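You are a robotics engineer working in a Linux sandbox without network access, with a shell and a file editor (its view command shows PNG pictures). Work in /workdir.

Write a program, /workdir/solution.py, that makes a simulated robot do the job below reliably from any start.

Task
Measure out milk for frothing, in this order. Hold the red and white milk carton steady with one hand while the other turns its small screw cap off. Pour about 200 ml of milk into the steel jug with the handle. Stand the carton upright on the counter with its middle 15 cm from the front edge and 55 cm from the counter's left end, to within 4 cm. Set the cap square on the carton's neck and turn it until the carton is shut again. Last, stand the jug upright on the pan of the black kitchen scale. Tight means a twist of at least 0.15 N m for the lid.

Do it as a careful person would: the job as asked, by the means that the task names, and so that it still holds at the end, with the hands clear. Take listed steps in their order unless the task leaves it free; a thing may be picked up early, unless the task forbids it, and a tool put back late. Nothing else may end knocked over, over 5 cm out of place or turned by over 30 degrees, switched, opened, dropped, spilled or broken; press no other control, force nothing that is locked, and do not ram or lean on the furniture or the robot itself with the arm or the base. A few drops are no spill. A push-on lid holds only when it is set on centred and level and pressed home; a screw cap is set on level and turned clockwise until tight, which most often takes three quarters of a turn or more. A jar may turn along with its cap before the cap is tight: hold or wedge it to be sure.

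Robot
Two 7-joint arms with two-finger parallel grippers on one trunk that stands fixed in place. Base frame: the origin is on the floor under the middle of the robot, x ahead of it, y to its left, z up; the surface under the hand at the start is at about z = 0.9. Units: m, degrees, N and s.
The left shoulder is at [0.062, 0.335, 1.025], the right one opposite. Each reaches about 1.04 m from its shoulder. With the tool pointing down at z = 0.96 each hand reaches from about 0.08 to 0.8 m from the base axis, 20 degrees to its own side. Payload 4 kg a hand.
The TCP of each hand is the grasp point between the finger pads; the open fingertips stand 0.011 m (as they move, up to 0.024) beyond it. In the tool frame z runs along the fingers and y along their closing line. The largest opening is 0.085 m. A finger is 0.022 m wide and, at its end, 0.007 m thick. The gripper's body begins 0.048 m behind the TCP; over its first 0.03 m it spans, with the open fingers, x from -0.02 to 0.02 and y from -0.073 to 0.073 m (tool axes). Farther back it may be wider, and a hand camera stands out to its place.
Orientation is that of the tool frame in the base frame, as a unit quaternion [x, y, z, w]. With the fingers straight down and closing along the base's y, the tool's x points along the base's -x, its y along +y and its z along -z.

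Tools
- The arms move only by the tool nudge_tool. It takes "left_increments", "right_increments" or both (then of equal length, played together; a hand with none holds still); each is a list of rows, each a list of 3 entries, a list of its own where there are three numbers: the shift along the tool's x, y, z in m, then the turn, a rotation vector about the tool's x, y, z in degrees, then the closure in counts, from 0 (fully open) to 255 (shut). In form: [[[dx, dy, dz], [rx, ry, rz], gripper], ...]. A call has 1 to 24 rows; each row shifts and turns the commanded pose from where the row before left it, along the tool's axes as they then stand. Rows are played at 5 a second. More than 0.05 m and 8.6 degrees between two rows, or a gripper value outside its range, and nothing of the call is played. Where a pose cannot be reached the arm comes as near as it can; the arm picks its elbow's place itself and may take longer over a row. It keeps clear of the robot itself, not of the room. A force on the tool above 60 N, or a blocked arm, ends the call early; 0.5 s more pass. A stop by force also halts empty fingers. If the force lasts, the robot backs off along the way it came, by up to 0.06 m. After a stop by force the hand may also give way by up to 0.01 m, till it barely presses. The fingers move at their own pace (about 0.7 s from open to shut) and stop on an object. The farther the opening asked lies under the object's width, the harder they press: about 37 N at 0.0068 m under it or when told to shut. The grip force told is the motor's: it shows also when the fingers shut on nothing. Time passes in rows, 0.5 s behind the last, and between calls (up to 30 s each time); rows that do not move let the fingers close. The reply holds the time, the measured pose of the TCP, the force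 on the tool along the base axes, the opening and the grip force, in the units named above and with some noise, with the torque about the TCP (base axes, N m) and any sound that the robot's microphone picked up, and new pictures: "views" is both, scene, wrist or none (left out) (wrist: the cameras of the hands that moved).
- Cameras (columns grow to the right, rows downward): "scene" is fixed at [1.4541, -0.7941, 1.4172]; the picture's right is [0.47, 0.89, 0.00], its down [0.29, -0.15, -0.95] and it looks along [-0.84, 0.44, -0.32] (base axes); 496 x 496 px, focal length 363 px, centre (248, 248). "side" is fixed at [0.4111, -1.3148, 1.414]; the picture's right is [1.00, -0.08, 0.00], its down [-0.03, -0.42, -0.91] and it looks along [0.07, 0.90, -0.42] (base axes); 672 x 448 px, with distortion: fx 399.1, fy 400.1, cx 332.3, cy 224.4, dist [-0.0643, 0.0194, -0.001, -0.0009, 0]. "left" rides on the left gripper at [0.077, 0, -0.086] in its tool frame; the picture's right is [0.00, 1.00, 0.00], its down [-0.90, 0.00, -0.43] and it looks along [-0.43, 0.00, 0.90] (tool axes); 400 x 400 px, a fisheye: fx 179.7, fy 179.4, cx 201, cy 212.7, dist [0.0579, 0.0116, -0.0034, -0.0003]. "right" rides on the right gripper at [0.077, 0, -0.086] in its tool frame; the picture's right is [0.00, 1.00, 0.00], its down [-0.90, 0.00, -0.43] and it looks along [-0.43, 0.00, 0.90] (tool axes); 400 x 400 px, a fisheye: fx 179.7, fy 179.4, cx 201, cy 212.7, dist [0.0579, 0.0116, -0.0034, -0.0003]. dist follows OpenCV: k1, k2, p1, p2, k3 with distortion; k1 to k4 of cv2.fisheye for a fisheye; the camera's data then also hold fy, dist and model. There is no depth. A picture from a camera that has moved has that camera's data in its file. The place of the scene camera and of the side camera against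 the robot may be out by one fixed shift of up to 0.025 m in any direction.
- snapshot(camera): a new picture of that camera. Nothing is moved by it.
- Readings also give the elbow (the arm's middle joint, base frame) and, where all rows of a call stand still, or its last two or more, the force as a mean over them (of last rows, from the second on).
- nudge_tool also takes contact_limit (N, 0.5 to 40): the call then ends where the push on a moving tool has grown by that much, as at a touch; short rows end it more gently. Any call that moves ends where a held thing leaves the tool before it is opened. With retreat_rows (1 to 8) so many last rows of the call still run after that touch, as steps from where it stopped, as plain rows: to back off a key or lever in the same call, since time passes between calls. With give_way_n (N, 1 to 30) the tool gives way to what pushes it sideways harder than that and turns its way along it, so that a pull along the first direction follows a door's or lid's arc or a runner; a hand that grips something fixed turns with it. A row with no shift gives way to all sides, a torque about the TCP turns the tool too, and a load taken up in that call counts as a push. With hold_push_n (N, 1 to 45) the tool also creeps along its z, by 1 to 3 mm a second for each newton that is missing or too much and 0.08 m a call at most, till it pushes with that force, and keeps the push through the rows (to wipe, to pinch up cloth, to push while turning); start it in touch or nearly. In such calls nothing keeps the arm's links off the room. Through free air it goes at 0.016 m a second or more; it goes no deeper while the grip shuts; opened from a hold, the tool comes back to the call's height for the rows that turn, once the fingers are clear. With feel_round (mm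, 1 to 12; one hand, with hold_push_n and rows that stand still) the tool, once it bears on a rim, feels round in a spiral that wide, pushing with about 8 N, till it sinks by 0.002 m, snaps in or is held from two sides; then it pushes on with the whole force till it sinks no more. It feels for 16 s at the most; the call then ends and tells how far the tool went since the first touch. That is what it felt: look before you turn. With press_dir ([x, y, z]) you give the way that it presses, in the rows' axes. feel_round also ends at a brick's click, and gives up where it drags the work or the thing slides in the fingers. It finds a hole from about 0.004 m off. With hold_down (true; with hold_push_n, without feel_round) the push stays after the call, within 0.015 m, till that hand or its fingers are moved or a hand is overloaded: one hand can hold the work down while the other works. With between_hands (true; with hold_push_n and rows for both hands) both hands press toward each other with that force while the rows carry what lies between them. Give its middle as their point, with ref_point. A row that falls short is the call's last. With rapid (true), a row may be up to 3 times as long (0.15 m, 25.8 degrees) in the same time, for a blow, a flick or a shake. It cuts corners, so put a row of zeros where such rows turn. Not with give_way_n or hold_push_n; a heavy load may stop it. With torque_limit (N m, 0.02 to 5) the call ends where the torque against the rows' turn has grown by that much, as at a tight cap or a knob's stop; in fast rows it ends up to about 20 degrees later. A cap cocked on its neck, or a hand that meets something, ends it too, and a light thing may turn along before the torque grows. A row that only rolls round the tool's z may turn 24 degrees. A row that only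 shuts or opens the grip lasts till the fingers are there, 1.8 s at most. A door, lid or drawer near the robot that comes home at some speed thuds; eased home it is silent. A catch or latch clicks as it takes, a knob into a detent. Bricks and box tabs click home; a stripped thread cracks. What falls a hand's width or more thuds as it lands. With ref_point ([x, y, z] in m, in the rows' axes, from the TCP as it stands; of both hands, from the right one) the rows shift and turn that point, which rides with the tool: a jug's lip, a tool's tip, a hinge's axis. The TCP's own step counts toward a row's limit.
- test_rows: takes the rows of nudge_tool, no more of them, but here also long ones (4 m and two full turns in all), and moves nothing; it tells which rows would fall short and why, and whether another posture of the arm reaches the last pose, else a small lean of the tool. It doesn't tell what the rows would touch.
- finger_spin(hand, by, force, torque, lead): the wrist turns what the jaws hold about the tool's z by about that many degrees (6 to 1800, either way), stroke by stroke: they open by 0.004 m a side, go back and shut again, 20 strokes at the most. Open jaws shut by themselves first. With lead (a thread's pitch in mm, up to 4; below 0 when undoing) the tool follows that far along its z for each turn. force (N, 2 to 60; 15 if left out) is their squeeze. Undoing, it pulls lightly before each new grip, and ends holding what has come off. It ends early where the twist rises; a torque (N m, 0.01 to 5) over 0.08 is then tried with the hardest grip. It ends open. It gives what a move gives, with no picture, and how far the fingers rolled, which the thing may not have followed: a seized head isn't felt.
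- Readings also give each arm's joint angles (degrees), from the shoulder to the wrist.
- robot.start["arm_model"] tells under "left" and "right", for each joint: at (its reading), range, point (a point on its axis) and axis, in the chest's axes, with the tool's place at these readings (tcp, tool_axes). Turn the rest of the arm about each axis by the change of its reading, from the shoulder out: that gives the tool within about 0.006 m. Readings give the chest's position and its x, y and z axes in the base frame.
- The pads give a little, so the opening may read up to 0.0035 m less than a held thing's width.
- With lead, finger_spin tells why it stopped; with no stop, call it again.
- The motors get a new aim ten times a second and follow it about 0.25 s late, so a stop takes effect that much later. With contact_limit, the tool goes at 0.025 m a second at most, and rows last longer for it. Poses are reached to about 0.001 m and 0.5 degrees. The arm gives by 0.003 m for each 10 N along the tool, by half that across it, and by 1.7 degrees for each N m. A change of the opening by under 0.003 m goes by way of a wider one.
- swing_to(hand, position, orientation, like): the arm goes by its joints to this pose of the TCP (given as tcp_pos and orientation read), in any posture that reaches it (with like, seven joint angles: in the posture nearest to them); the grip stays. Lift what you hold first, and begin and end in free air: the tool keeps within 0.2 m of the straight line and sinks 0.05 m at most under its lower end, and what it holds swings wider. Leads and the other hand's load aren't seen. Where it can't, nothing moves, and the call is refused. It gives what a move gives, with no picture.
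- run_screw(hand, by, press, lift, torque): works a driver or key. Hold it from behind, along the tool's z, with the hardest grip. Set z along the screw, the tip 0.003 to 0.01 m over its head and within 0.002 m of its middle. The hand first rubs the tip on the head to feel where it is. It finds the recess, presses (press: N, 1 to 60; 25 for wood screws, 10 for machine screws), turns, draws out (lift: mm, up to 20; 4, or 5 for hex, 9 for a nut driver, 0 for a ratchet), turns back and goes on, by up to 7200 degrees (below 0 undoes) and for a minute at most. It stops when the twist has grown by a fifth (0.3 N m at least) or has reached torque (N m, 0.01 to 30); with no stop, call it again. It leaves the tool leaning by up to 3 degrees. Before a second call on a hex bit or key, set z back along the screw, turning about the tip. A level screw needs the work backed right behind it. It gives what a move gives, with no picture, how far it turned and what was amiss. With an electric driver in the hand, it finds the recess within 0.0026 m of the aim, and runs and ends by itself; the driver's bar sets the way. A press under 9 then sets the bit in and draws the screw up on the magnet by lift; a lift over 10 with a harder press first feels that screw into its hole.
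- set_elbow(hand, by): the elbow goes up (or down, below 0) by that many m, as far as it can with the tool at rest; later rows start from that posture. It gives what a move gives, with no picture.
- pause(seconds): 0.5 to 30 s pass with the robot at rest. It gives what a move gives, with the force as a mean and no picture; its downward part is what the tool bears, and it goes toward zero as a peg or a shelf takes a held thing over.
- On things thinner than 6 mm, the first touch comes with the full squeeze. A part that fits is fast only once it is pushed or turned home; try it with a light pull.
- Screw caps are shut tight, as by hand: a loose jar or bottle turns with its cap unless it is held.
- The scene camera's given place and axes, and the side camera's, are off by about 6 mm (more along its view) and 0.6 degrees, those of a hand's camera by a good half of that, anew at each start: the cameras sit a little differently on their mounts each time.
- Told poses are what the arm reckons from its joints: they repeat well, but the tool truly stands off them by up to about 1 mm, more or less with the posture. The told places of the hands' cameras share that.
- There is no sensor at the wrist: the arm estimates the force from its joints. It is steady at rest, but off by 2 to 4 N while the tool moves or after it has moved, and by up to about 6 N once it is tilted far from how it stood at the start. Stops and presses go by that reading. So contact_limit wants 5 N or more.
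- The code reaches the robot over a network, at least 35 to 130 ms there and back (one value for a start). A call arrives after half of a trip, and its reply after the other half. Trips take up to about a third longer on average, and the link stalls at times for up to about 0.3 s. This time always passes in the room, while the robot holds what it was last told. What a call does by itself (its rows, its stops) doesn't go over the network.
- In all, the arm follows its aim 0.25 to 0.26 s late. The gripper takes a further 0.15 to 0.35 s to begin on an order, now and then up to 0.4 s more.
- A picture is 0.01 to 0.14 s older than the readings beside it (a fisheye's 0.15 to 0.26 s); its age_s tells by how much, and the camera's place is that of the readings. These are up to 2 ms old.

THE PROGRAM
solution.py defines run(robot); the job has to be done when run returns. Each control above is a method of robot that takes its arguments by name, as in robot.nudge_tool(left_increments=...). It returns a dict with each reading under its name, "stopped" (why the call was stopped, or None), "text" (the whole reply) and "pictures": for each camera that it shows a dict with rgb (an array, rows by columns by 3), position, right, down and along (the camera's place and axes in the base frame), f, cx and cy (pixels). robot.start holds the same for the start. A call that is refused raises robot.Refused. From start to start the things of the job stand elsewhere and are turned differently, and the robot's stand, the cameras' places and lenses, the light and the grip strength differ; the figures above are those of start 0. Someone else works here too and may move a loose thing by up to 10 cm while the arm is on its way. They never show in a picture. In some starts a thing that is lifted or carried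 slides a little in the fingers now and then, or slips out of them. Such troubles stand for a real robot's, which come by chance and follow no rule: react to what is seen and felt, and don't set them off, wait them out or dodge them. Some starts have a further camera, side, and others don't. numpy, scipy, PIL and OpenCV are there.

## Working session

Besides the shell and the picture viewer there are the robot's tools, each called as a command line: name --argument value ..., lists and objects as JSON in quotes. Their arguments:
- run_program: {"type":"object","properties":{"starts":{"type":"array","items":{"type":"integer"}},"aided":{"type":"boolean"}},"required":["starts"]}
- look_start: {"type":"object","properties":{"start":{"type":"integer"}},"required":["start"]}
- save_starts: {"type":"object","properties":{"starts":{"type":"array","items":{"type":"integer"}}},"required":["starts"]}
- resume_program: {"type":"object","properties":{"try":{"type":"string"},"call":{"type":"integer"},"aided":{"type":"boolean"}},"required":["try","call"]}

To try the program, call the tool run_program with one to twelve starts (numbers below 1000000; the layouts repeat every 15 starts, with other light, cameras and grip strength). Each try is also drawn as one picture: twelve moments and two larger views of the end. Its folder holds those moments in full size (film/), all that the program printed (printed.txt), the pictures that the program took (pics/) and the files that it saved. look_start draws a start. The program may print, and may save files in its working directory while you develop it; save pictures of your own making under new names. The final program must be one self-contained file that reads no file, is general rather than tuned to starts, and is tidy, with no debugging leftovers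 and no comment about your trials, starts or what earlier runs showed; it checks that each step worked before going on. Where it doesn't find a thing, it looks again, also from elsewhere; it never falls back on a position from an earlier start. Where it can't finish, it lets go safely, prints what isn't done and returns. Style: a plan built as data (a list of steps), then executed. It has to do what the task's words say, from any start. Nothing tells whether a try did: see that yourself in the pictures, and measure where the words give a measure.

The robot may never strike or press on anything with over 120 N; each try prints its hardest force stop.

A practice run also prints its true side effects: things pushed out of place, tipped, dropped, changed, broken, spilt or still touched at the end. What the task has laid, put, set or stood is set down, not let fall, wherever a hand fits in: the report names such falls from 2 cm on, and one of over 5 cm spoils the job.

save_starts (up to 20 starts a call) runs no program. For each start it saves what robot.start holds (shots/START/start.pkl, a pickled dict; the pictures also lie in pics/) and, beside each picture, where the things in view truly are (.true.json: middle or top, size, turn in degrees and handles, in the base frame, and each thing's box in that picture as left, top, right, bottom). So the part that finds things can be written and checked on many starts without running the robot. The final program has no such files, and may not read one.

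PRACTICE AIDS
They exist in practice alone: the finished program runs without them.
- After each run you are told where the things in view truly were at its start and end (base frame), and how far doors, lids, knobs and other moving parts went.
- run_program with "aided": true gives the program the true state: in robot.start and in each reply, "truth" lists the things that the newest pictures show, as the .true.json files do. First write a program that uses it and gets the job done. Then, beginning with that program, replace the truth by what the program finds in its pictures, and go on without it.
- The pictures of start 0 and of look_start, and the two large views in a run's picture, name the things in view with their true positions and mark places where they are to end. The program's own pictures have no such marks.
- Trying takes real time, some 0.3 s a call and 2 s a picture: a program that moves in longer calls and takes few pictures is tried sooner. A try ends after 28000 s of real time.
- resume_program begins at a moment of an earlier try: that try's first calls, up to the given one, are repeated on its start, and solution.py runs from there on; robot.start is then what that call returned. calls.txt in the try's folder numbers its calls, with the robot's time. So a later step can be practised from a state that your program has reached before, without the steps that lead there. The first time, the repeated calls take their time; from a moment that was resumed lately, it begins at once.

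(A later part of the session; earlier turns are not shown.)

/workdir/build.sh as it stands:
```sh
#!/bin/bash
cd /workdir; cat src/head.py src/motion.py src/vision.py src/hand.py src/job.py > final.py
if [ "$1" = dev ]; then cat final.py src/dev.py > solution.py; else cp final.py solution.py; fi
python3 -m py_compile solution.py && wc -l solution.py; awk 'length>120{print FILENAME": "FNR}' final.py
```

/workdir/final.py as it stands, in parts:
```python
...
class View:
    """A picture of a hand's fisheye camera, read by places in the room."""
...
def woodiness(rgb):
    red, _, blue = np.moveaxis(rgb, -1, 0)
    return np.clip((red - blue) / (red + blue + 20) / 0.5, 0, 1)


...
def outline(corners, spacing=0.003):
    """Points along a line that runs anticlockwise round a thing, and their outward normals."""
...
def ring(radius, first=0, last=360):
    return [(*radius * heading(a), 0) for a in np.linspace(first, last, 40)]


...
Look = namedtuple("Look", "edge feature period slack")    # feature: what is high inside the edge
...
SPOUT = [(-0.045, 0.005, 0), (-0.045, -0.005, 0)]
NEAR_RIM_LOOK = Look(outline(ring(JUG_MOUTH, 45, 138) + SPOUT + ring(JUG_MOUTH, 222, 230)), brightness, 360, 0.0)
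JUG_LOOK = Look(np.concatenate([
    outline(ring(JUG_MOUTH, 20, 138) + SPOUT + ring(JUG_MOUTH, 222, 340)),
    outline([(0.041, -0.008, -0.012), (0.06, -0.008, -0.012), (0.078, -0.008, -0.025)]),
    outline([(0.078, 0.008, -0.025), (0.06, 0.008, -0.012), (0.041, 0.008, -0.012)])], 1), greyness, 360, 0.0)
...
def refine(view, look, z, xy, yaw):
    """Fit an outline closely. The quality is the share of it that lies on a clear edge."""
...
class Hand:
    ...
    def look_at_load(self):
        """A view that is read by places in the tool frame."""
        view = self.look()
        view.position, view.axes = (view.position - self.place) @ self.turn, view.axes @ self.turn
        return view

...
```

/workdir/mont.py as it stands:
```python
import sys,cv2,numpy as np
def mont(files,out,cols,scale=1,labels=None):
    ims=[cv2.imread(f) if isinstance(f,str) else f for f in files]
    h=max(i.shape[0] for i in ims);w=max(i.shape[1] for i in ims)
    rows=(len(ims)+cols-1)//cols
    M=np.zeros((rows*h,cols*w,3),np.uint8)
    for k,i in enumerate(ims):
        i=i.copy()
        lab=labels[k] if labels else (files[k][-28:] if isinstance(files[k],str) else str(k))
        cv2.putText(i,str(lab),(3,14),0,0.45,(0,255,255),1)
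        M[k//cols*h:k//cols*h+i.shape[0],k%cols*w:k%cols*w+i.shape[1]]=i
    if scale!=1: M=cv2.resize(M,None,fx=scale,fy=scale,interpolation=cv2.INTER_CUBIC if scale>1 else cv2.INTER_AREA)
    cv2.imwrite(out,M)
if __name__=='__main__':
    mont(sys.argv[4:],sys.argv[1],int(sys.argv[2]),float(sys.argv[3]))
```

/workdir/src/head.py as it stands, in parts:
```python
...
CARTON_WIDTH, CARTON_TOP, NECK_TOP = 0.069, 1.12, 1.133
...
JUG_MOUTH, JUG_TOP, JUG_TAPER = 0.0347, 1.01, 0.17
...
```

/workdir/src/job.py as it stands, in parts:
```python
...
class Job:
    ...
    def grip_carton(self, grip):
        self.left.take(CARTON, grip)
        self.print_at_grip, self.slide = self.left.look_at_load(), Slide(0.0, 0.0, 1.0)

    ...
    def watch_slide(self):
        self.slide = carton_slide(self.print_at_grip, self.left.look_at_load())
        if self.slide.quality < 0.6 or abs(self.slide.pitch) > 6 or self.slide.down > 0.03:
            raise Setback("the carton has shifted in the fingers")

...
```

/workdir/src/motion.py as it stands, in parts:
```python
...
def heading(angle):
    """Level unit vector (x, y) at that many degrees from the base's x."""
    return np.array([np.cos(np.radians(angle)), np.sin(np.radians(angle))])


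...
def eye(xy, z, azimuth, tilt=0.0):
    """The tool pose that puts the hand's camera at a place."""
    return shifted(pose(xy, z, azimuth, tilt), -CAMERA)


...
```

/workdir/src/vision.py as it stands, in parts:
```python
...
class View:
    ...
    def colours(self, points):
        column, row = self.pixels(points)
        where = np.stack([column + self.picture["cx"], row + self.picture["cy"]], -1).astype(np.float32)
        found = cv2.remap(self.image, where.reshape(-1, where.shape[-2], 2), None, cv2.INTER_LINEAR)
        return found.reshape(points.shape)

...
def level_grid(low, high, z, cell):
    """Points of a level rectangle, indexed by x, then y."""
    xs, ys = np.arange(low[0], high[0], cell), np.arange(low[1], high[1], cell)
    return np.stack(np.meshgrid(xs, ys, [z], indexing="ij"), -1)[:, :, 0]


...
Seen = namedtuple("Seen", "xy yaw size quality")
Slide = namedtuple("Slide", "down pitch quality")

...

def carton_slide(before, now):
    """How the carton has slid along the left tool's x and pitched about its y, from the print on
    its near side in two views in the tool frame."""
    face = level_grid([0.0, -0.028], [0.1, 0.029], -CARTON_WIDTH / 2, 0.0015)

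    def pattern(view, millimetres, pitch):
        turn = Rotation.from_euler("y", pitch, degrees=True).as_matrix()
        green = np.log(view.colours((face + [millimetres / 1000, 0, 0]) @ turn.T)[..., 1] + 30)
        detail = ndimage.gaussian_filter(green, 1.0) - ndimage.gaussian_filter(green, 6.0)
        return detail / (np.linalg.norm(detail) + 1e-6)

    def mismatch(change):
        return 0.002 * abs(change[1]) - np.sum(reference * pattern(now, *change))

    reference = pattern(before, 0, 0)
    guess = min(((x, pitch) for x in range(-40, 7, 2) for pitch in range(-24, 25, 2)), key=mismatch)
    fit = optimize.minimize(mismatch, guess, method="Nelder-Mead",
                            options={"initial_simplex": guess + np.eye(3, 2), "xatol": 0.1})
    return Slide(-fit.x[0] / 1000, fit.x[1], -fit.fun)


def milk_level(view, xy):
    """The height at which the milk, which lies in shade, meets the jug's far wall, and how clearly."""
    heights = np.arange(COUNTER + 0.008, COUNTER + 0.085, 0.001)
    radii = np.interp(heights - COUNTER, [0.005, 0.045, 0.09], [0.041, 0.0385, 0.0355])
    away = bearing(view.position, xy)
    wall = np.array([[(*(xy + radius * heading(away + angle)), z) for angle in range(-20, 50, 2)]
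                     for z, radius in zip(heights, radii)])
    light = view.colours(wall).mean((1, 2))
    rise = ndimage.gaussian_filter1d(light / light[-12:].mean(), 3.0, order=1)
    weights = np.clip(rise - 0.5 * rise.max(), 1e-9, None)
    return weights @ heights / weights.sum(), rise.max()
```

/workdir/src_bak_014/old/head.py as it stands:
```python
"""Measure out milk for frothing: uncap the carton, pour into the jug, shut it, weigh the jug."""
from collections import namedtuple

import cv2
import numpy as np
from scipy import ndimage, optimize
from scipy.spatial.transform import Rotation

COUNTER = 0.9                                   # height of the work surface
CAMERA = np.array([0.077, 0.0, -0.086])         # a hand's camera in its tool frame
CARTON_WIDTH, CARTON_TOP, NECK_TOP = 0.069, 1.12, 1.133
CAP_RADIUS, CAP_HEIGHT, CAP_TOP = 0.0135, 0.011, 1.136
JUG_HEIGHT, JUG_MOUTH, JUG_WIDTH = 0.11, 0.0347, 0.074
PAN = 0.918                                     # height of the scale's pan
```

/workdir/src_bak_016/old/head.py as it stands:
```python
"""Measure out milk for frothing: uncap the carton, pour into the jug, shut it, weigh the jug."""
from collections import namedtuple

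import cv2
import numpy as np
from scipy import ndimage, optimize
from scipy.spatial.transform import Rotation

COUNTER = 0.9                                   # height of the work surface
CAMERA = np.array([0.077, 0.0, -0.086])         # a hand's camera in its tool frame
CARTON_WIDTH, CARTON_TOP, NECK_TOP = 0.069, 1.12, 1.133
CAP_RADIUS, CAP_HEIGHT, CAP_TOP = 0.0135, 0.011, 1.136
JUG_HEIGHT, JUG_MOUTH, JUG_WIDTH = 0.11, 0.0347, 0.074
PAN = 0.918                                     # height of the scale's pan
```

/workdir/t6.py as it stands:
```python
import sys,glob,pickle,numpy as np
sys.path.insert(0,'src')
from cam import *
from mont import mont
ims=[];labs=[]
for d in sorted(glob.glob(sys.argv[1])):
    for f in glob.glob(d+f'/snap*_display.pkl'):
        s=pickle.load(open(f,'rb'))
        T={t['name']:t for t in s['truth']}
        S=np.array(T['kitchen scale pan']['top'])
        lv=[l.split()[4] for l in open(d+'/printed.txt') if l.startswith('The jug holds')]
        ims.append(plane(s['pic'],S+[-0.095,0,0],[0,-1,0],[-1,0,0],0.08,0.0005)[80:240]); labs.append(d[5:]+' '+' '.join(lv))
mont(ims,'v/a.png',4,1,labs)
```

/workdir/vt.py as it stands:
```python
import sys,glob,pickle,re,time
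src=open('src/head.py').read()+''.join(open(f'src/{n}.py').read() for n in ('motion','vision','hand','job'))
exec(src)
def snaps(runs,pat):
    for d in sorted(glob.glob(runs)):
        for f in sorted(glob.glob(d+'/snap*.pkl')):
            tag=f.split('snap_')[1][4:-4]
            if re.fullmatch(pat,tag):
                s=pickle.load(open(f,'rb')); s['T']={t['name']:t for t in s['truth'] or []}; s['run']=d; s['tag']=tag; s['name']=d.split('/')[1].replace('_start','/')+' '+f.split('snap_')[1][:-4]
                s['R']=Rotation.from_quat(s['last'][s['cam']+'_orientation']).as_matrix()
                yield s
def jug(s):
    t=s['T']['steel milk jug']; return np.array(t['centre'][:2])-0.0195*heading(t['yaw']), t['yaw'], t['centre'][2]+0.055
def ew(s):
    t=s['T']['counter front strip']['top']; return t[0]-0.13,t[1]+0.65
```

```bash
cd /workdir && python3 - <<'E'
def sub(f,a,b):
    s=open(f).read(); assert s.count(a)==1,(f,a,s.count(a)); open(f,'w').write(s.replace(a,b))
s=open('src/vision.py').read()
a=s.index('def carton_slide'); b=s.index('def milk_level')
s=s[:a]+'''def carton_slide(before, now):
    """How the carton has slid down, pitched and slid out of the left hand's fingers, from the print
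    on its near side in two views in the tool frame."""
    face = level_grid([0.015, -0.021], [0.1, 0.022], -CARTON_WIDTH / 2, 0.0015)

    def pattern(view, down_mm, pitch, out_mm):
        turn = Rotation.from_euler("y", pitch, degrees=True).as_matrix()
        green = np.log(view.colours(face @ turn.T + [-down_mm / 1000, 0, out_mm / 1000])[..., 1] + 30)
        detail = ndimage.gaussian_filter(green, 1.0) - ndimage.gaussian_filter(green, 6.0)
        return detail / (np.linalg.norm(detail) + 1e-6)

    def mismatch(change):
        return 0.002 * np.abs(change[1:]).sum() - np.sum(reference * pattern(now, *change))

    reference = pattern(before, 0, 0, 0)
    guess = min(itertools.product(range(-6, 41, 2), range(-24, 25, 3), (-6, 0, 6, 12)), key=mismatch)
    fit = optimize.minimize(mismatch, guess, method="Nelder-Mead",
                            options={"initial_simplex": guess + 2 * np.eye(4, 3), "xatol": 0.1})
    return Slide(fit.x[0] / 1000, fit.x[1], fit.x[2] / 1000, -fit.fun)


'''+s[b:]
open('src/vision.py','w').write(s)
sub('src/vision.py','"down pitch quality"','"down pitch out quality"')
sub('src/job.py','Slide(0.0, 0.0, 1.0)','Slide(0.0, 0.0, 0.0, 1.0)')
sub('src/job.py','''        self.slide = carton_slide(self.print_at_grip, self.left.look_at_load())
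        if self.slide.quality < 0.6 or abs(self.slide.pitch) > 6 or self.slide.down > 0.03:
''','''        self.slide = carton_slide(self.print_at_grip, self.left.look_at_load())
        if self.slide.quality < 0.6 or any(np.abs(self.slide[:3]) > [0.03, 6, 0.005]):
''')
E
./build.sh dev
```

```text
1043 solution.py
```

run_program --starts '[1,3,7,9,10,11]' --aided true

```text
start 1: the program ran to its end; ended at 348 s after 178 calls; force stops 0; side effects: none; picture: runs/020_start1/film.png
truly, at the start (base frame, m): milk carton middle [0.521, -0.415, 1.016], turned -138.0 degrees; steel milk jug middle [0.509, 0.088, 0.955], turned 109.0 degrees; counter front strip top [0.48, -0.4, 0.9], turned -90.0 degrees; kitchen scale pan top [0.768, 0.099, 0.918], turned -90.0 degrees; lid middle [0.521, -0.415, 1.131], turned -138.0 degrees; kitchen scale tare button middle [0.664, 0.044, 0.919], slid to -0.0 (shut 0.0, open 0.002)
truly, at the end (base frame, m): milk carton middle [0.505, -0.299, 1.016], turned -135.0 degrees; steel milk jug middle [0.769, 0.108, 0.973], turned 62.0 degrees; counter front strip top [0.48, -0.4, 0.9], turned -90.0 degrees; kitchen scale pan top [0.768, 0.099, 0.918], turned -90.0 degrees; kitchen scale tare button middle [0.664, 0.044, 0.919], slid to -0.0 (shut 0.0, open 0.002); kitchen scale middle [0.75, 0.099, 0.909], turned -90.0 degrees; cup lid middle [0.67, -0.081, 0.906], turned -75.0 degrees; cup lid middle [0.78, -0.066, 0.906], turned 10.0 degrees; paper cup middle [0.695, -0.206, 0.959], turned -80.0 degrees; plastic cup middle [0.82, -0.191, 0.959], turned -40.0 degrees; sponge middle [0.95, 0.129, 0.916]; steel spoon pot middle [0.97, 0.039, 0.95], turned -90.0 degrees; left counter drawer middle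 [0.537, -0.068, 0.744], slid to 0.0 (shut 0.0, open 0.38); lid middle [0.505, -0.299, 1.131], turned 136.0 degrees; paper cup middle [0.68, -0.321, 0.959], turned -100.0 degrees; plastic cup middle [0.805, -0.311, 0.959], turned -90.0 degrees
truly, parts that move: kitchen scale tare button slides from 0 (shut) to 2 (open) mm: -0 at the start, -0 to -0 on the way, -0 at the end; left tray key slides from 0 (shut) to 2 (open) mm: -0 at the start, -0 to -0 on the way, -0 at the end; middle tray key slides from 0 (shut) to 2 (open) mm: -0 at the start, -0 to -0 on the way, -0 at the end; right tray key slides from 0 (shut) to 2 (open) mm: -0 at the start, -0 to -0 on the way, -0 at the end; pump switch turns from 0 (shut) to 90 (open) degrees: 90 at the start, 90 to 90 on the way, 90 at the end; ice key slides from 0 (shut) to 2 (open) mm: -0 at the start, -0 to -0 on the way, -0 at the end; cold water key slides from 0 (shut) to 2 (open) mm: -0 at the start, -0 to -0 on the way, -0 at the end; hot tap key slides from 0 (shut) to 2 (open) mm: -0 at the start, -0 to -0 on the way, -0 at the end
                                                                                                                                                                                                                                                                                                                                                                                                                                                                                                                                                                                                                                                                                                                                                                                                                                                                                                                                                                                                                                                                                                                                                                                                                                                                                                                                          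                                                                                                                                                                                                                                                                                                                                                                                                                                                                                                                                                                                                                                                                                                                                                                                                                                                                                                                                                                                                                                                                                                                                                                                                                                                      end

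start 3: the program ran to its end; ended at 338 s after 153 calls; force stops 0; side effects: none; picture: runs/020_start3/film.png
truly, at the start (base frame, m): milk carton middle [0.531, -0.274, 1.016], turned -18.0 degrees; steel milk jug middle [0.477, -0.004, 0.955], turned -42.0 degrees; counter front strip top [0.48, -0.4, 0.9], turned -90.0 degrees; kitchen scale pan top [0.768, 0.104, 0.918], turned -90.0 degrees; lid middle [0.531, -0.274, 1.131], turned -18.0 degrees
truly, at the end (base frame, m): milk carton middle [0.507, -0.296, 1.016], turned -45.0 degrees; steel milk jug middle [0.767, 0.116, 0.973], turned 62.0 degrees; counter front strip top [0.48, -0.4, 0.9], turned -90.0 degrees; kitchen scale pan top [0.768, 0.104, 0.918], turned -90.0 degrees; kitchen scale tare button middle [0.664, 0.049, 0.919], slid to -0.0 (shut 0.0, open 0.002); kitchen scale middle [0.75, 0.104, 0.909], turned -90.0 degrees; cup lid middle [0.67, -0.076, 0.906], turned -75.0 degrees; cup lid middle [0.78, -0.061, 0.906], turned 10.0 degrees; paper cup middle [0.695, -0.201, 0.959], turned -80.0 degrees; plastic cup middle [0.82, -0.186, 0.959], turned -40.0 degrees; sponge middle [0.95, 0.134, 0.916]; steel spoon pot middle [0.97, 0.044, 0.95], turned -90.0 degrees; left counter drawer middle [0.537, -0.068, 0.744], slid to 0.0 (shut 0.0, open 0.38); lid middle [0.507, -0.296, 1.131], turned -138.0 degrees; paper cup middle [0.68, -0.316, 0.959], turned -100.0 degrees; plastic cup middle [0.805, -0.306, 0.959], turned -90.0 degrees
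truly, parts that move: kitchen scale tare button slides from 0 (shut) to 2 (open) mm: -0 at the start, -0 to -0 on the way, -0 at the end; left tray key slides from 0 (shut) to 2 (open) mm: -0 at the start, -0 to -0 on the way, -0 at the end; middle tray key slides from 0 (shut) to 2 (open) mm: -0 at the start, -0 to -0 on the way, -0 at the end; ice key slides from 0 (shut) to 2 (open) mm: -0 at the start, -0 to -0 on the way, -0 at the end; right tray key slides from 0 (shut) to 2 (open) mm: -0 at the start, -0 to -0 on the way, -0 at the end; cold water key slides from 0 (shut) to 2 (open) mm: -0 at the start, -0 to -0 on the way, -0 at the end; pump switch turns from 0 (shut) to 90 (open) degrees: 90 at the start, 90 to 90 on the way, 90 at the end; hot tap key slides from 0 (shut) to 2 (open) mm: -0 at the start, -0 to -0 on the way, -0 at the end
                                                                                                                                                                                                                                                                                                                                                                                                                                                                                                                                                                                                                                                                                                                                                                                                                                                                                                                                                                                                                                                                                                                                                                                                                                                                                                                                                                                                                                                                                                                                                                                              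                                                                                                                                                                                                                                                                                                                                                                                                                                                                                                                                                                                                                                                                                                                                                                                                                                                                                                                                                                                                  end

start 7: the program ran to its end; ended at 412 s after 202 calls; force stops 0; side effects: none; picture: runs/020_start7/film.png
truly, at the start (base frame, m): milk carton middle [0.55, -0.317, 1.016], turned -150.0 degrees; steel milk jug middle [0.545, 0.033, 0.955], turned -47.0 degrees; counter front strip top [0.53, -0.35, 0.9], turned -90.0 degrees; kitchen scale pan top [0.818, 0.201, 0.918], turned -90.0 degrees; lid middle [0.55, -0.317, 1.131], turned -150.0 degrees
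truly, at the end (base frame, m): milk carton middle [0.556, -0.252, 1.016], turned -135.0 degrees; steel milk jug middle [0.82, 0.207, 0.973], turned 60.0 degrees; counter front strip top [0.53, -0.35, 0.9], turned -90.0 degrees; kitchen scale pan top [0.818, 0.201, 0.918], turned -90.0 degrees; kitchen scale tare button middle [0.714, 0.146, 0.919], slid to -0.0 (shut 0.0, open 0.002); kitchen scale middle [0.8, 0.201, 0.909], turned -90.0 degrees; cup lid middle [0.72, 0.021, 0.906], turned -75.0 degrees; cup lid middle [0.83, 0.036, 0.906], turned 10.0 degrees; paper cup middle [0.745, -0.104, 0.959], turned -80.0 degrees; plastic cup middle [0.87, -0.089, 0.959], turned -40.0 degrees; steel spoon pot middle [1.02, 0.141, 0.95], turned -90.0 degrees; sponge middle [1.0, 0.231, 0.916]; left counter drawer middle [0.587, -0.018, 0.744], slid to 0.0 (shut 0.0, open 0.38); paper cup middle [0.73, -0.219, 0.959], turned -100.0 degrees; plastic cup middle [0.855, -0.209, 0.959], turned -90.0 degrees; lid middle [0.556, -0.252, 1.131], turned 136.0 degrees
truly, parts that move: left tray key slides from 0 (shut) to 2 (open) mm: -0 at the start, -0 to -0 on the way, -0 at the end; middle tray key slides from 0 (shut) to 2 (open) mm: -0 at the start, -0 to -0 on the way, -0 at the end; right tray key slides from 0 (shut) to 2 (open) mm: -0 at the start, -0 to -0 on the way, -0 at the end; ice key slides from 0 (shut) to 2 (open) mm: -0 at the start, -0 to -0 on the way, -0 at the end; pump switch turns from 0 (shut) to 90 (open) degrees: 90 at the start, 90 to 90 on the way, 90 at the end; cold water key slides from 0 (shut) to 2 (open) mm: -0 at the start, -0 to -0 on the way, -0 at the end; hot tap key slides from 0 (shut) to 2 (open) mm: -0 at the start, -0 to -0 on the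 way, -0 at the end; soda key slides from 0 (shut) to 2 (open) mm: -0 at the start, -0 to -0 on the way, -0 at the end
                                                                                                                                                                                                                                                                                                                                                                                                                                                                                                                                                                                                                                                                                                                                                                                                                                                                                                                                                                                                                                                                                                                                                                                                                                                                                                                                                                                                                                                                                                                                                                                                                                                                                                                                                                                                                                                                                                                                                                                                                                                                                                                                                                                                                                                                                                                                                                         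                                                                                                                                                                                                                       end

start 9: the program ran to its end; ended at 550 s after 282 calls; force stops 0; side effects: none; picture: runs/020_start9/film.png
truly, at the start (base frame, m): milk carton middle [0.496, -0.271, 1.016], turned -2.0 degrees; steel milk jug middle [0.453, -0.008, 0.955], turned -24.0 degrees; counter front strip top [0.48, -0.3, 0.9], turned -90.0 degrees; kitchen scale pan top [0.768, 0.26, 0.918], turned -90.0 degrees; lid middle [0.496, -0.271, 1.131], turned -2.0 degrees; cup lid middle [0.67, 0.08, 0.906], turned -75.0 degrees
truly, at the end (base frame, m): milk carton middle [0.507, -0.192, 1.016], turned -45.0 degrees; steel milk jug middle [0.776, 0.276, 0.973], turned 60.0 degrees; counter front strip top [0.48, -0.3, 0.9], turned -90.0 degrees; kitchen scale pan top [0.768, 0.26, 0.918], turned -90.0 degrees; kitchen scale tare button middle [0.664, 0.205, 0.919], slid to -0.0 (shut 0.0, open 0.002); kitchen scale middle [0.75, 0.26, 0.909], turned -90.0 degrees; cup lid middle [0.67, 0.08, 0.906], turned -75.0 degrees; cup lid middle [0.78, 0.095, 0.906], turned 10.0 degrees; paper cup middle [0.695, -0.045, 0.959], turned -80.0 degrees; plastic cup middle [0.82, -0.03, 0.959], turned -40.0 degrees; sponge middle [0.95, 0.29, 0.916]; steel spoon pot middle [0.97, 0.2, 0.95], turned -90.0 degrees; left counter drawer middle [0.537, 0.032, 0.744], slid to 0.0 (shut 0.0, open 0.38); paper cup middle [0.68, -0.16, 0.959], turned -100.0 degrees; plastic cup middle [0.805, -0.15, 0.959], turned -90.0 degrees; lid middle [0.507, -0.192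, 1.131], turned -137.0 degrees
truly, parts that move: left tray key slides from 0 (shut) to 2 (open) mm: -0 at the start, -0 to -0 on the way, -0 at the end; middle tray key slides from 0 (shut) to 2 (open) mm: -0 at the start, -0 to -0 on the way, -0 at the end; right tray key slides from 0 (shut) to 2 (open) mm: -0 at the start, -0 to -0 on the way, -0 at the end; ice key slides from 0 (shut) to 2 (open) mm: -0 at the start, -0 to -0 on the way, -0 at the end; pump switch turns from 0 (shut) to 90 (open) degrees: 90 at the start, 90 to 90 on the way, 90 at the end; cold water key slides from 0 (shut) to 2 (open) mm: -0 at the start, -0 to -0 on the way, -0 at the end; hot tap key slides from 0 (shut) to 2 (open) mm: -0 at the start, -0 to -0 on the way, -0 at the end; soda key slides from 0 (shut) to 2 (open) mm: -0 at the start, -0 to -0 on the way, -0 at the end
                                                                                                                                                                                                                                                                                                                                                                                                                                                                                                                                                                                                                                                                                                                                                                                                                                                                                                                                                                                                                                                                                                                                                                                                                                                                                                                                                                                                                                                                                                                                                                               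                                                                                                                                                                                                                                                                                                                                                                                                                                                                                                                                                                                                                                                                                                                                                                                                                                                                                                                                                                                                                 end

start 10: the program ran to its end; ended at 362 s after 169 calls; force stops 0; side effects: none; picture: runs/020_start10/film.png
truly, at the start (base frame, m): milk carton middle [0.489, -0.304, 1.016], turned 18.0 degrees; steel milk jug middle [0.43, 0.056, 0.955], turned -103.0 degrees; counter front strip top [0.48, -0.4, 0.9], turned -90.0 degrees; kitchen scale pan top [0.768, 0.145, 0.918], turned -90.0 degrees; lid middle [0.489, -0.304, 1.131], turned 17.0 degrees; kitchen scale tare button middle [0.664, 0.09, 0.919], slid to -0.0 (shut 0.0, open 0.002)
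truly, at the end (base frame, m): milk carton middle [0.507, -0.291, 1.016], turned 45.0 degrees; steel milk jug middle [0.773, 0.153, 0.973], turned 49.0 degrees; counter front strip top [0.48, -0.4, 0.9], turned -90.0 degrees; kitchen scale pan top [0.768, 0.145, 0.918], turned -90.0 degrees; kitchen scale tare button middle [0.664, 0.09, 0.919], slid to -0.0 (shut 0.0, open 0.002); kitchen scale middle [0.75, 0.145, 0.909], turned -90.0 degrees; cup lid middle [0.67, -0.035, 0.906], turned -75.0 degrees; cup lid middle [0.78, -0.02, 0.906], turned 10.0 degrees; paper cup middle [0.695, -0.16, 0.959], turned -80.0 degrees; plastic cup middle [0.82, -0.145, 0.959], turned -40.0 degrees; sponge middle [0.95, 0.175, 0.916]; steel spoon pot middle [0.97, 0.085, 0.95], turned -90.0 degrees; paper cup middle [0.68, -0.275, 0.959], turned -100.0 degrees; lid middle [0.507, -0.291, 1.131], turned -40.0 degrees; plastic cup middle [0.805, -0.265, 0.959], turned -90.0 degrees
truly, parts that move: kitchen scale tare button slides from 0 (shut) to 2 (open) mm: -0 at the start, -0 to -0 on the way, -0 at the end; left tray key slides from 0 (shut) to 2 (open) mm: -0 at the start, -0 to -0 on the way, -0 at the end; middle tray key slides from 0 (shut) to 2 (open) mm: -0 at the start, -0 to -0 on the way, -0 at the end; ice key slides from 0 (shut) to 2 (open) mm: -0 at the start, -0 to -0 on the way, -0 at the end; right tray key slides from 0 (shut) to 2 (open) mm: -0 at the start, -0 to -0 on the way, -0 at the end; cold water key slides from 0 (shut) to 2 (open) mm: -0 at the start, -0 to -0 on the way, -0 at the end; pump switch turns from 0 (shut) to 90 (open) degrees: 90 at the start, 90 to 90 on the way, 90 at the end; hot tap key slides from 0 (shut) to 2 (open) mm: -0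 at the start, -0 to -0 on the way, -0 at the end
                                                                                                                                                                                                                                                                                                                                                                                                                                                                                                                                                                                                                                                                                                                                                                                                                                                                                                                                                                                                                                                                                                                                                                                                                                                                                                                                                                                                                                                                                                                                                                                                                                                                                                                                                                                                                                                                                                                                                                                                                                                                                                                                                                                                                                                                                                                                                                                                                                              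                                                                                                                                                  end

start 11: the program ran to its end; ended at 416 s after 214 calls; force stops 0; side effects: none; picture: runs/020_start11/film.png
truly, at the start (base frame, m): milk carton middle [0.522, -0.202, 1.016], turned 86.0 degrees; steel milk jug middle [0.423, -0.002, 0.955], turned 122.0 degrees; counter front strip top [0.48, -0.35, 0.9], turned -90.0 degrees; kitchen scale pan top [0.748, 0.18, 0.918], turned -90.0 degrees; lid middle [0.522, -0.202, 1.131], turned 86.0 degrees; cup lid middle [0.65, 0.0, 0.906], turned -75.0 degrees
truly, at the end (base frame, m): milk carton middle [0.507, -0.244, 1.016], turned 44.0 degrees; steel milk jug middle [0.749, 0.191, 0.973], turned 60.0 degrees; counter front strip top [0.48, -0.35, 0.9], turned -90.0 degrees; kitchen scale pan top [0.748, 0.18, 0.918], turned -90.0 degrees; kitchen scale tare button middle [0.644, 0.125, 0.919], slid to -0.0 (shut 0.0, open 0.002); kitchen scale middle [0.73, 0.18, 0.909], turned -90.0 degrees; cup lid middle [0.65, 0.0, 0.906], turned -75.0 degrees; cup lid middle [0.76, 0.015, 0.906], turned 10.0 degrees; paper cup middle [0.675, -0.125, 0.959], turned -80.0 degrees; plastic cup middle [0.8, -0.11, 0.959], turned -40.0 degrees; sponge middle [0.93, 0.21, 0.916]; steel spoon pot middle [0.95, 0.12, 0.95], turned -90.0 degrees; left counter drawer middle [0.537, -0.018, 0.744], slid to 0.0 (shut 0.0, open 0.38); lid middle [0.507, -0.244, 1.131], turned -43.0 degrees; paper cup middle [0.66, -0.24, 0.959], turned -100.0 degrees; plastic cup middle [0.785, -0.23, 0.959], turned -90.0 degrees
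truly, parts that move: left tray key slides from 0 (shut) to 2 (open) mm: -0 at the start, -0 to -0 on the way, -0 at the end; kitchen scale tare button slides from 0 (shut) to 2 (open) mm: -0 at the start, -0 to -0 on the way, -0 at the end; middle tray key slides from 0 (shut) to 2 (open) mm: -0 at the start, -0 to -0 on the way, -0 at the end; ice key slides from 0 (shut) to 2 (open) mm: -0 at the start, -0 to -0 on the way, -0 at the end; cold water key slides from 0 (shut) to 2 (open) mm: -0 at the start, -0 to -0 on the way, -0 at the end; right tray key slides from 0 (shut) to 2 (open) mm: -0 at the start, -0 to -0 on the way, -0 at the end; pump switch turns from 0 (shut) to 90 (open) degrees: 90 at the start, 90 to 90 on the way, 90 at the end; hot tap key slides from 0 (shut) to 2 (open) mm: -0 at the start, -0 to -0 on the way, -0 at the end
                                                                                                                                                                                                                                                                                                                                                                                                                                                                                                                                                                                                                                                                                                                                                                                                                                                                                                                                                                                                                                                                                                                                                                                                                                                                                                                                                                                                                                                                                                                                                                                              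                                                                                                                                                                                                                                                                                                                                                                                                                                                                                                                                                                                                                                                                                                                                                                                                                                                                                                                                                                                                  end
```

```bash
cd /workdir; for d in runs/020*; do echo == $d; grep -E "^(While|Not|The)" $d/printed.txt | cut -c1-200; grep -A1 -E "snap [0-9]+ weigh.confirm" $d/printed.txt | grep refine | awk '{printf "%s ", $NF} END {print ""}'; grep "weigh.jaws" $d/printed.txt | tail -1| cut -c1-170; done; python3 t6.py 'runs/020*'; grep -B4 "^While" runs/020*/printed.txt | cut -c5-230 | sed 's/.printed.txt//'
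```

```text
== runs/020_start1
While trying to stand the jug ready: the jug is not where it was
The jug holds about 198 ml.
The job is done.
0.5361 0.9278 0.7561 
  344.7 weigh.jaws r (5s) P[0.7551,0.0906,0.9843] J[30,50,-18,86,133,42,-136] F[-2.1,2.5,-0.1] w0.0853 g0.0 E[0.34,-0.18,1.3] 
== runs/020_start10
The jug holds about 199 ml.
The job is done.
0.567 0.9175 0.9512 
  358.7 weigh.jaws r (2s) P[0.7567,0.1382,0.9908] J[31,54,-24,78,127,44,-125] F[-2.0,1.7,-2.7] w0.0852 g0.1 E[0.35,-0.16,1.27] 
== runs/020_start11
While trying to pour the milk into the jug: the carton has shifted in the fingers
The jug holds about 204 ml.
The job is done.
0.4124 0.9175 0.8537 
  412.7 weigh.jaws r (2s) P[0.7353,0.1744,0.9862] J[43,54,-9,76,120,40,-130] F[0.1,0.0,-0.2] w0.0853 g0.1 E[0.31,-0.1,1.28] 
== runs/020_start3
The jug holds about 204 ml.
The job is done.
0.4639 0.9485 0.7073 
  334.4 weigh.jaws r (3s) P[0.7539,0.098,0.9905] J[28,51,-22,85,132,44,-132] F[-1.4,-1.2,-1.4] w0.0851 g0.0 E[0.35,-0.18,1.29] 
== runs/020_start7
While trying to pour the milk into the jug: the carton has shifted in the fingers
The jug holds about 200 ml.
The job is done.
0.4536 0.866 0.8049 
  408.3 weigh.jaws r (4s) P[0.8053,0.19,0.9851] J[40,61,-10,59,112,33,-116] F[-0.2,-1.0,0.3] w0.0852 g0.0 E[0.35,-0.1,1.23] 
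== runs/020_start9
While trying to pour the milk into the jug: the carton has shifted in the fingers
While trying to pour the milk into the jug: the carton has shifted in the fingers
While trying to pour the milk into the jug: the carton has shifted in the fingers
The jug holds about 211 ml.
The job is done.
0.5052 0.8144 0.7805 
  547.6 weigh.jaws r (3s) P[0.7605,0.2583,0.9856] J[49,63,-4,52,98,36,-108] F[0.7,2.0,1.7] w0.0852 g0.1 E[0.31,-0.05,1.21] 
/020_start1-    = locate [ 0.5226 -0.0175] 70.3858 1.0134 0.8866
/020_start1-  79.3 stage_jug.shift r (4s) P[0.5224,-0.0178,1.0502] J[22,38,-26,56,15,90,27] F[0.6,0.1,1.0] w0.0853 g0.1 E[0.3,-0.24,1.36] 
/020_start1-  snap 15 stage_jug.confirm C[0.495,-0.38,1.016]-135/0 J[0.585,0.058,0.955]72/0 L[0.495,-0.38,1.131]-135/0
/020_start1-    = refine [ 0.5161 -0.015 ] 64.5871 1.0001 0.1134
/020_start1:While trying to stand the jug ready: the jug is not where it was

/020_start11-    = refine [ 0.5244 -0.0135] 45.0205 1.0152 0.7526
/020_start11-  161.8 pour.carry l (12s) P[0.4741,-0.1208,1.0233] J[59,44,-11,126,-42,-87,-46] F[-0.5,1.1,-8.9] w0.0673 g29.9 t58.19 
/020_start11-  snap 28 pour.watch_slide C[0.469,-0.129,1.018]64/60 J[0.538,-0.001,0.955]45/0 L[0.475,-0.483,0.905]-134/0
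/020_start11-    = carton_slide 0.0059 17.4919 -0.0003 0.7617
/020_start11:While trying to pour the milk into the jug: the carton has shifted in the fingers

/020_start7-    = refine [ 0.5242 -0.0204] 44.5669 1.0035 0.7526
/020_start7-  156.9 pour.carry l (8s) P[0.5163,-0.271,1.0445] J[64,46,2,104,-27,-61,12] F[-0.1,-2.0,-12.3] w0.0672 g33.2 t0.40 
/020_start7-  snap 23 pour.watch_slide C[0.517,-0.271,1.035]-128/20 J[0.537,-0.008,0.955]45/0 L[0.524,-0.491,0.905]47/0
/020_start7-    = carton_slide 0.0164 17.462 -0.0002 0.5871
/020_start7:While trying to pour the milk into the jug: the carton has shifted in the fingers

/020_start9-  snap 24 pour.grip_carton C[0.493,-0.186,1.017]-34/1 J[0.539,0.052,0.955]45/0 L[0.478,-0.43,0.905]136/0
/020_start9-  160.9 pour.carry l (6s) P[0.4679,-0.0851,1.0441] J[63,38,-4,132,-41,-84,8] F[0.1,-3.9,-9.3] w0.0667 g38.4 t0.57 
/020_start9-  snap 25 pour.watch_slide C[0.483,-0.092,1.038]-25/1 J[0.539,0.052,0.955]45/0 L[0.478,-0.43,0.905]136/0
/020_start9-    = carton_slide 0.0037 5.9009 0.0095 0.7728
/020_start9:While trying to pour the milk into the jug: the carton has shifted in the fingers

/020_start9-    = refine [0.5251 0.0413] 45.2667 1.0086 0.7835
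/020_start9-  241.9 pour.carry l (8s) P[0.4834,-0.1786,1.0439] J[61,41,-2,121,-28,-75,10] F[0.6,-4.4,-7.0] w0.0667 g40.1 t0.08 
/020_start9-  snap 36 pour.watch_slide C[0.482,-0.178,1.034]-36/19 J[0.539,0.052,0.955]45/0 L[0.478,-0.43,0.905]136/0
/020_start9-    = carton_slide 0.011 20.7333 0.0131 0.8505
/020_start9:While trying to pour the milk into the jug: the carton has shifted in the fingers

/020_start9-    = refine [0.5255 0.041 ] 44.2819 1.0146 0.8144
/020_start9-  317.7 pour.carry l (5s) P[0.4818,-0.1789,1.0484] J[61,41,-3,121,-29,-76,10] F[0.9,-9.0,1.9] w0.0665 g40.0 t0.81 
/020_start9-  snap 47 pour.watch_slide C[0.486,-0.183,1.017]-35/2 J[0.539,0.052,0.955]45/0 L[0.478,-0.43,0.905]136/0
/020_start9-    = carton_slide 0.027 2.443 0.0122 0.9021
/020_start9:While trying to pour the milk into the jug: the carton has shifted in the fingers
```

View /workdir/v/a.png

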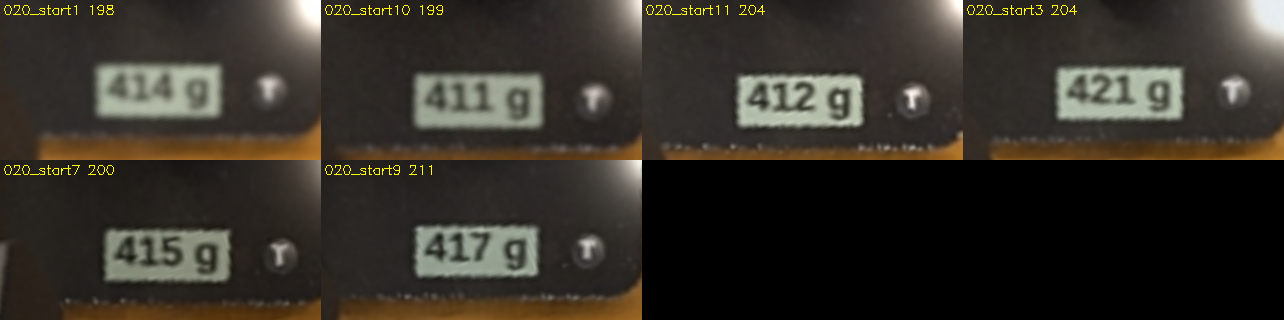

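```bash
cd /workdir && grep -n "snap 25 " -B16 runs/020_start9/printed.txt | cut -c1-190; cat > t27.py <<'E'
from vt import *
LOOKS={'jug':JUG_LOOK,'near':NEAR_RIM_LOOK,
 'rimgrey':Look(outline(ring(JUG_MOUTH, 45, 138) + SPOUT + ring(JUG_MOUTH, 222, 230)), greyness,360,0.0),
 'rimwood':Look(outline(ring(JUG_MOUTH, 45, 138) + SPOUT + ring(JUG_MOUTH, 222, 230)), lambda c:-woodiness(c),360,0.0),
 'jugwood':JUG_LOOK._replace(feature=lambda c:-woodiness(c))}
rng=np.random.default_rng(0)
for s in snaps('runs/0[12][890]_*','weigh.confirm'):
    if s['cam']!='right' or s['last']['right_tcp_pos'][2]>1.0 or s['last']['right_width']<0.084: continue
    if int(s['run'][5:8])<18: continue
    v=View(s['pic'],s['R']@s['cal']); t=s['T']['steel milk jug']; xy=np.array(t['centre'][:2])-0.018*heading(t['yaw'])
    out=[]
    for n,l in LOOKS.items():
        r=refine(v,l,JUG_TOP,xy,t['yaw']); bad=0
        for k in range(24):
            g=xy+rng.uniform(0.015,0.1)*heading(rng.uniform(0,360)); b=refine(v,l,JUG_TOP,g,t['yaw'])
            if np.linalg.norm(b.xy-g)<0.007: bad=max(bad,b.quality)
        out.append(f'{n} {r.quality:.2f} {np.round((r.xy-xy)*1000).astype(int)} f{bad:.2f}')
    print(s['name'][:7].ljust(7),' | '.join(out))
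E
python3 t27.py
```

```text
83-  143.0 uncap.back_off r (2s) P[0.4777,-0.4312,0.9731] J[-23,21,-13,95,5,64,9] F[0.0,-1.8,-1.4] w0.0852 g0.0 E[0.19,-0.39,1.42] 
84-  143.9 uncap.fly r (2s) P[0.4014,-0.4312,0.9752] J[-27,12,-12,108,3,61,14] F[1.5,-0.4,-0.2] w0.0852 g0.0 E[0.13,-0.37,1.44] 
85-  snap 21 uncap.inspect C[0.498,-0.271,1.016]-45/0 J[0.539,0.052,0.955]45/0 L[0.478,-0.43,0.905]136/0
86-    = locate [ 0.477  -0.4293] 0.0 0.9541 1.0
87-  148.6 pour.fly r (10s) P[0.6187,-0.0392,1.2178] J[11,39,-32,28,7,96,34] F[-0.1,0.5,-0.3] w0.0852 g0.1 E[0.32,-0.29,1.36] 
88-  snap 22 pour.confirm C[0.498,-0.271,1.016]-45/0 J[0.539,0.052,0.955]45/0 L[0.478,-0.43,0.905]136/0
89-    = refine [0.5255 0.0408] 43.8674 1.0115 0.7835
90-  151.3 pour.carry l (7s) P[0.4824,-0.1803,1.049] J[60,41,-4,121,-29,-76,10] F[1.2,-8.7,2.7] w0.0667 g40.4 t1.03 
91-  snap 23 pour.watch_slide C[0.486,-0.184,1.018]-36/3 J[0.539,0.052,0.955]45/0 L[0.478,-0.43,0.905]136/0
92-    = carton_slide 0.0266 -1.8573 -0.0 0.8823
93-  152.7 pour.feel l (3s) P[0.4822,-0.1803,1.0489] J[60,41,-4,121,-29,-76,10] F[0.8,-10.5,10.2] w0.0667 g41.3 t0.86 
94-  154.4 pour.jaws l (3s) P[0.4823,-0.1804,1.049] J[60,41,-4,121,-29,-76,10] F[0.0,-3.8,-0.2] w0.0852 g0.0 t0.81 
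95-  156.1 pour.feel l (3s) P[0.482,-0.174,1.0092] J[60,45,-3,122,-29,-78,9] F[0.1,-3.0,-0.6] w0.0852 g0.1 t1.67 
96-  158.0 pour.jaws l (3s) P[0.4795,-0.1765,1.0106] J[61,45,-4,122,-29,-78,9] F[-1.4,-5.5,0.7] w0.0677 g40.5 t1.74 
97-  snap 24 pour.grip_carton C[0.493,-0.186,1.017]-34/1 J[0.539,0.052,0.955]45/0 L[0.478,-0.43,0.905]136/0
98-  160.9 pour.carry l (6s) P[0.4679,-0.0851,1.0441] J[63,38,-4,132,-41,-84,8] F[0.1,-3.9,-9.3] w0.0667 g38.4 t0.57 
99:  snap 25 pour.watch_slide C[0.483,-0.092,1.038]-25/1 J[0.539,0.052,0.955]45/0 L[0.478,-0.43,0.905]136/0
018/1 0 jug 0.57 [-2  1] f0.26 | near 0.61 [-2  1] f0.27 | rimgrey 0.83 [-1  1] f0.66 | rimwood 0.93 [-4  0] f0.49 | jugwood 0.61 [-2  1] f0.22
019/0 0 jug 0.53 [0 1] f0.16 | near 0.24 [ 11 -11] f0.29 | rimgrey 0.73 [-2  1] f0.29 | rimwood 0.73 [-4  0] f0.02 | jugwood 0.44 [-1  0] f0.21
019/12  jug 0.53 [-2  0] f0.23 | near 0.51 [ 0 -1] f0.49 | rimgrey 0.68 [-3  0] f0.02 | rimwood 0.71 [-2  0] f0.05 | jugwood 0.53 [1 1] f0.10
019/13  jug 0.52 [-3  0] f0.14 | near 0.02 [  6 -10] f0.27 | rimgrey 0.63 [-5 -1] f0.20 | rimwood 0.78 [-5  0] f0.02 | jugwood 0.48 [-1  1] f0.16
019/5 0 jug 0.56 [-3 -1] f0.31 | near 0.02 [  8 -21] f0.22 | rimgrey 0.73 [-4 -1] f0.00 | rimwood 0.80 [-3 -1] f0.29 | jugwood 0.53 [-1  1] f0.35
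019/8 0 jug 0.49 [-1  0] f0.39 | near 0.54 [-2  1] f0.34 | rimgrey 0.71 [-2  0] f0.02 | rimwood 0.88 [-2  0] f0.29 | jugwood 0.64 [1 1] f0.41
019/9 0 jug 0.59 [2 2] f0.15 | near 0.73 [-1  2] f0.37 | rimgrey 0.61 [-1  1] f0.12 | rimwood 0.68 [-1  1] f0.20 | jugwood 0.39 [1 1] f0.21
020/1 0 jug 0.55 [-4  0] f0.26 | near 0.00 [  7 -10] f0.24 | rimgrey 0.78 [-4  0] f0.71 | rimwood 0.93 [-7 -1] f0.24 | jugwood 0.56 [-4  0] f0.25
020/10  jug 0.57 [-1  0] f0.23 | near 0.00 [0 0] f0.78 | rimgrey 0.95 [-4 -1] f0.02 | rimwood 0.88 [-3 -1] f0.20 | jugwood 0.47 [-1 -1] f0.22
020/11  jug 0.44 [1 2] f0.26 | near 0.76 [-2  0] f0.32 | rimgrey 0.68 [-3 -1] f0.54 | rimwood 0.90 [-4  0] f0.07 | jugwood 0.48 [0 0] f0.16
020/3 0 jug 0.45 [-2  1] f0.15 | near 0.05 [1 1] f0.29 | rimgrey 0.76 [-3  1] f0.27 | rimwood 0.78 [-3  1] f0.00 | jugwood 0.57 [-1  1] f0.16
020/7 0 jug 0.44 [-1  1] f0.08 | near 0.66 [-4  1] f0.29 | rimgrey 0.61 [-2  1] f0.20 | rimwood 0.78 [-3  1] f0.02 | jugwood 0.51 [0 2] f0.15
020/9 0 jug 0.55 [0 3] f0.20 | near 0.63 [-3  2] f0.27 | rimgrey 0.73 [-4  1] f0.24 | rimwood 0.76 [-4  1] f0.22 | jugwood 0.37 [1 2] f0.13
```

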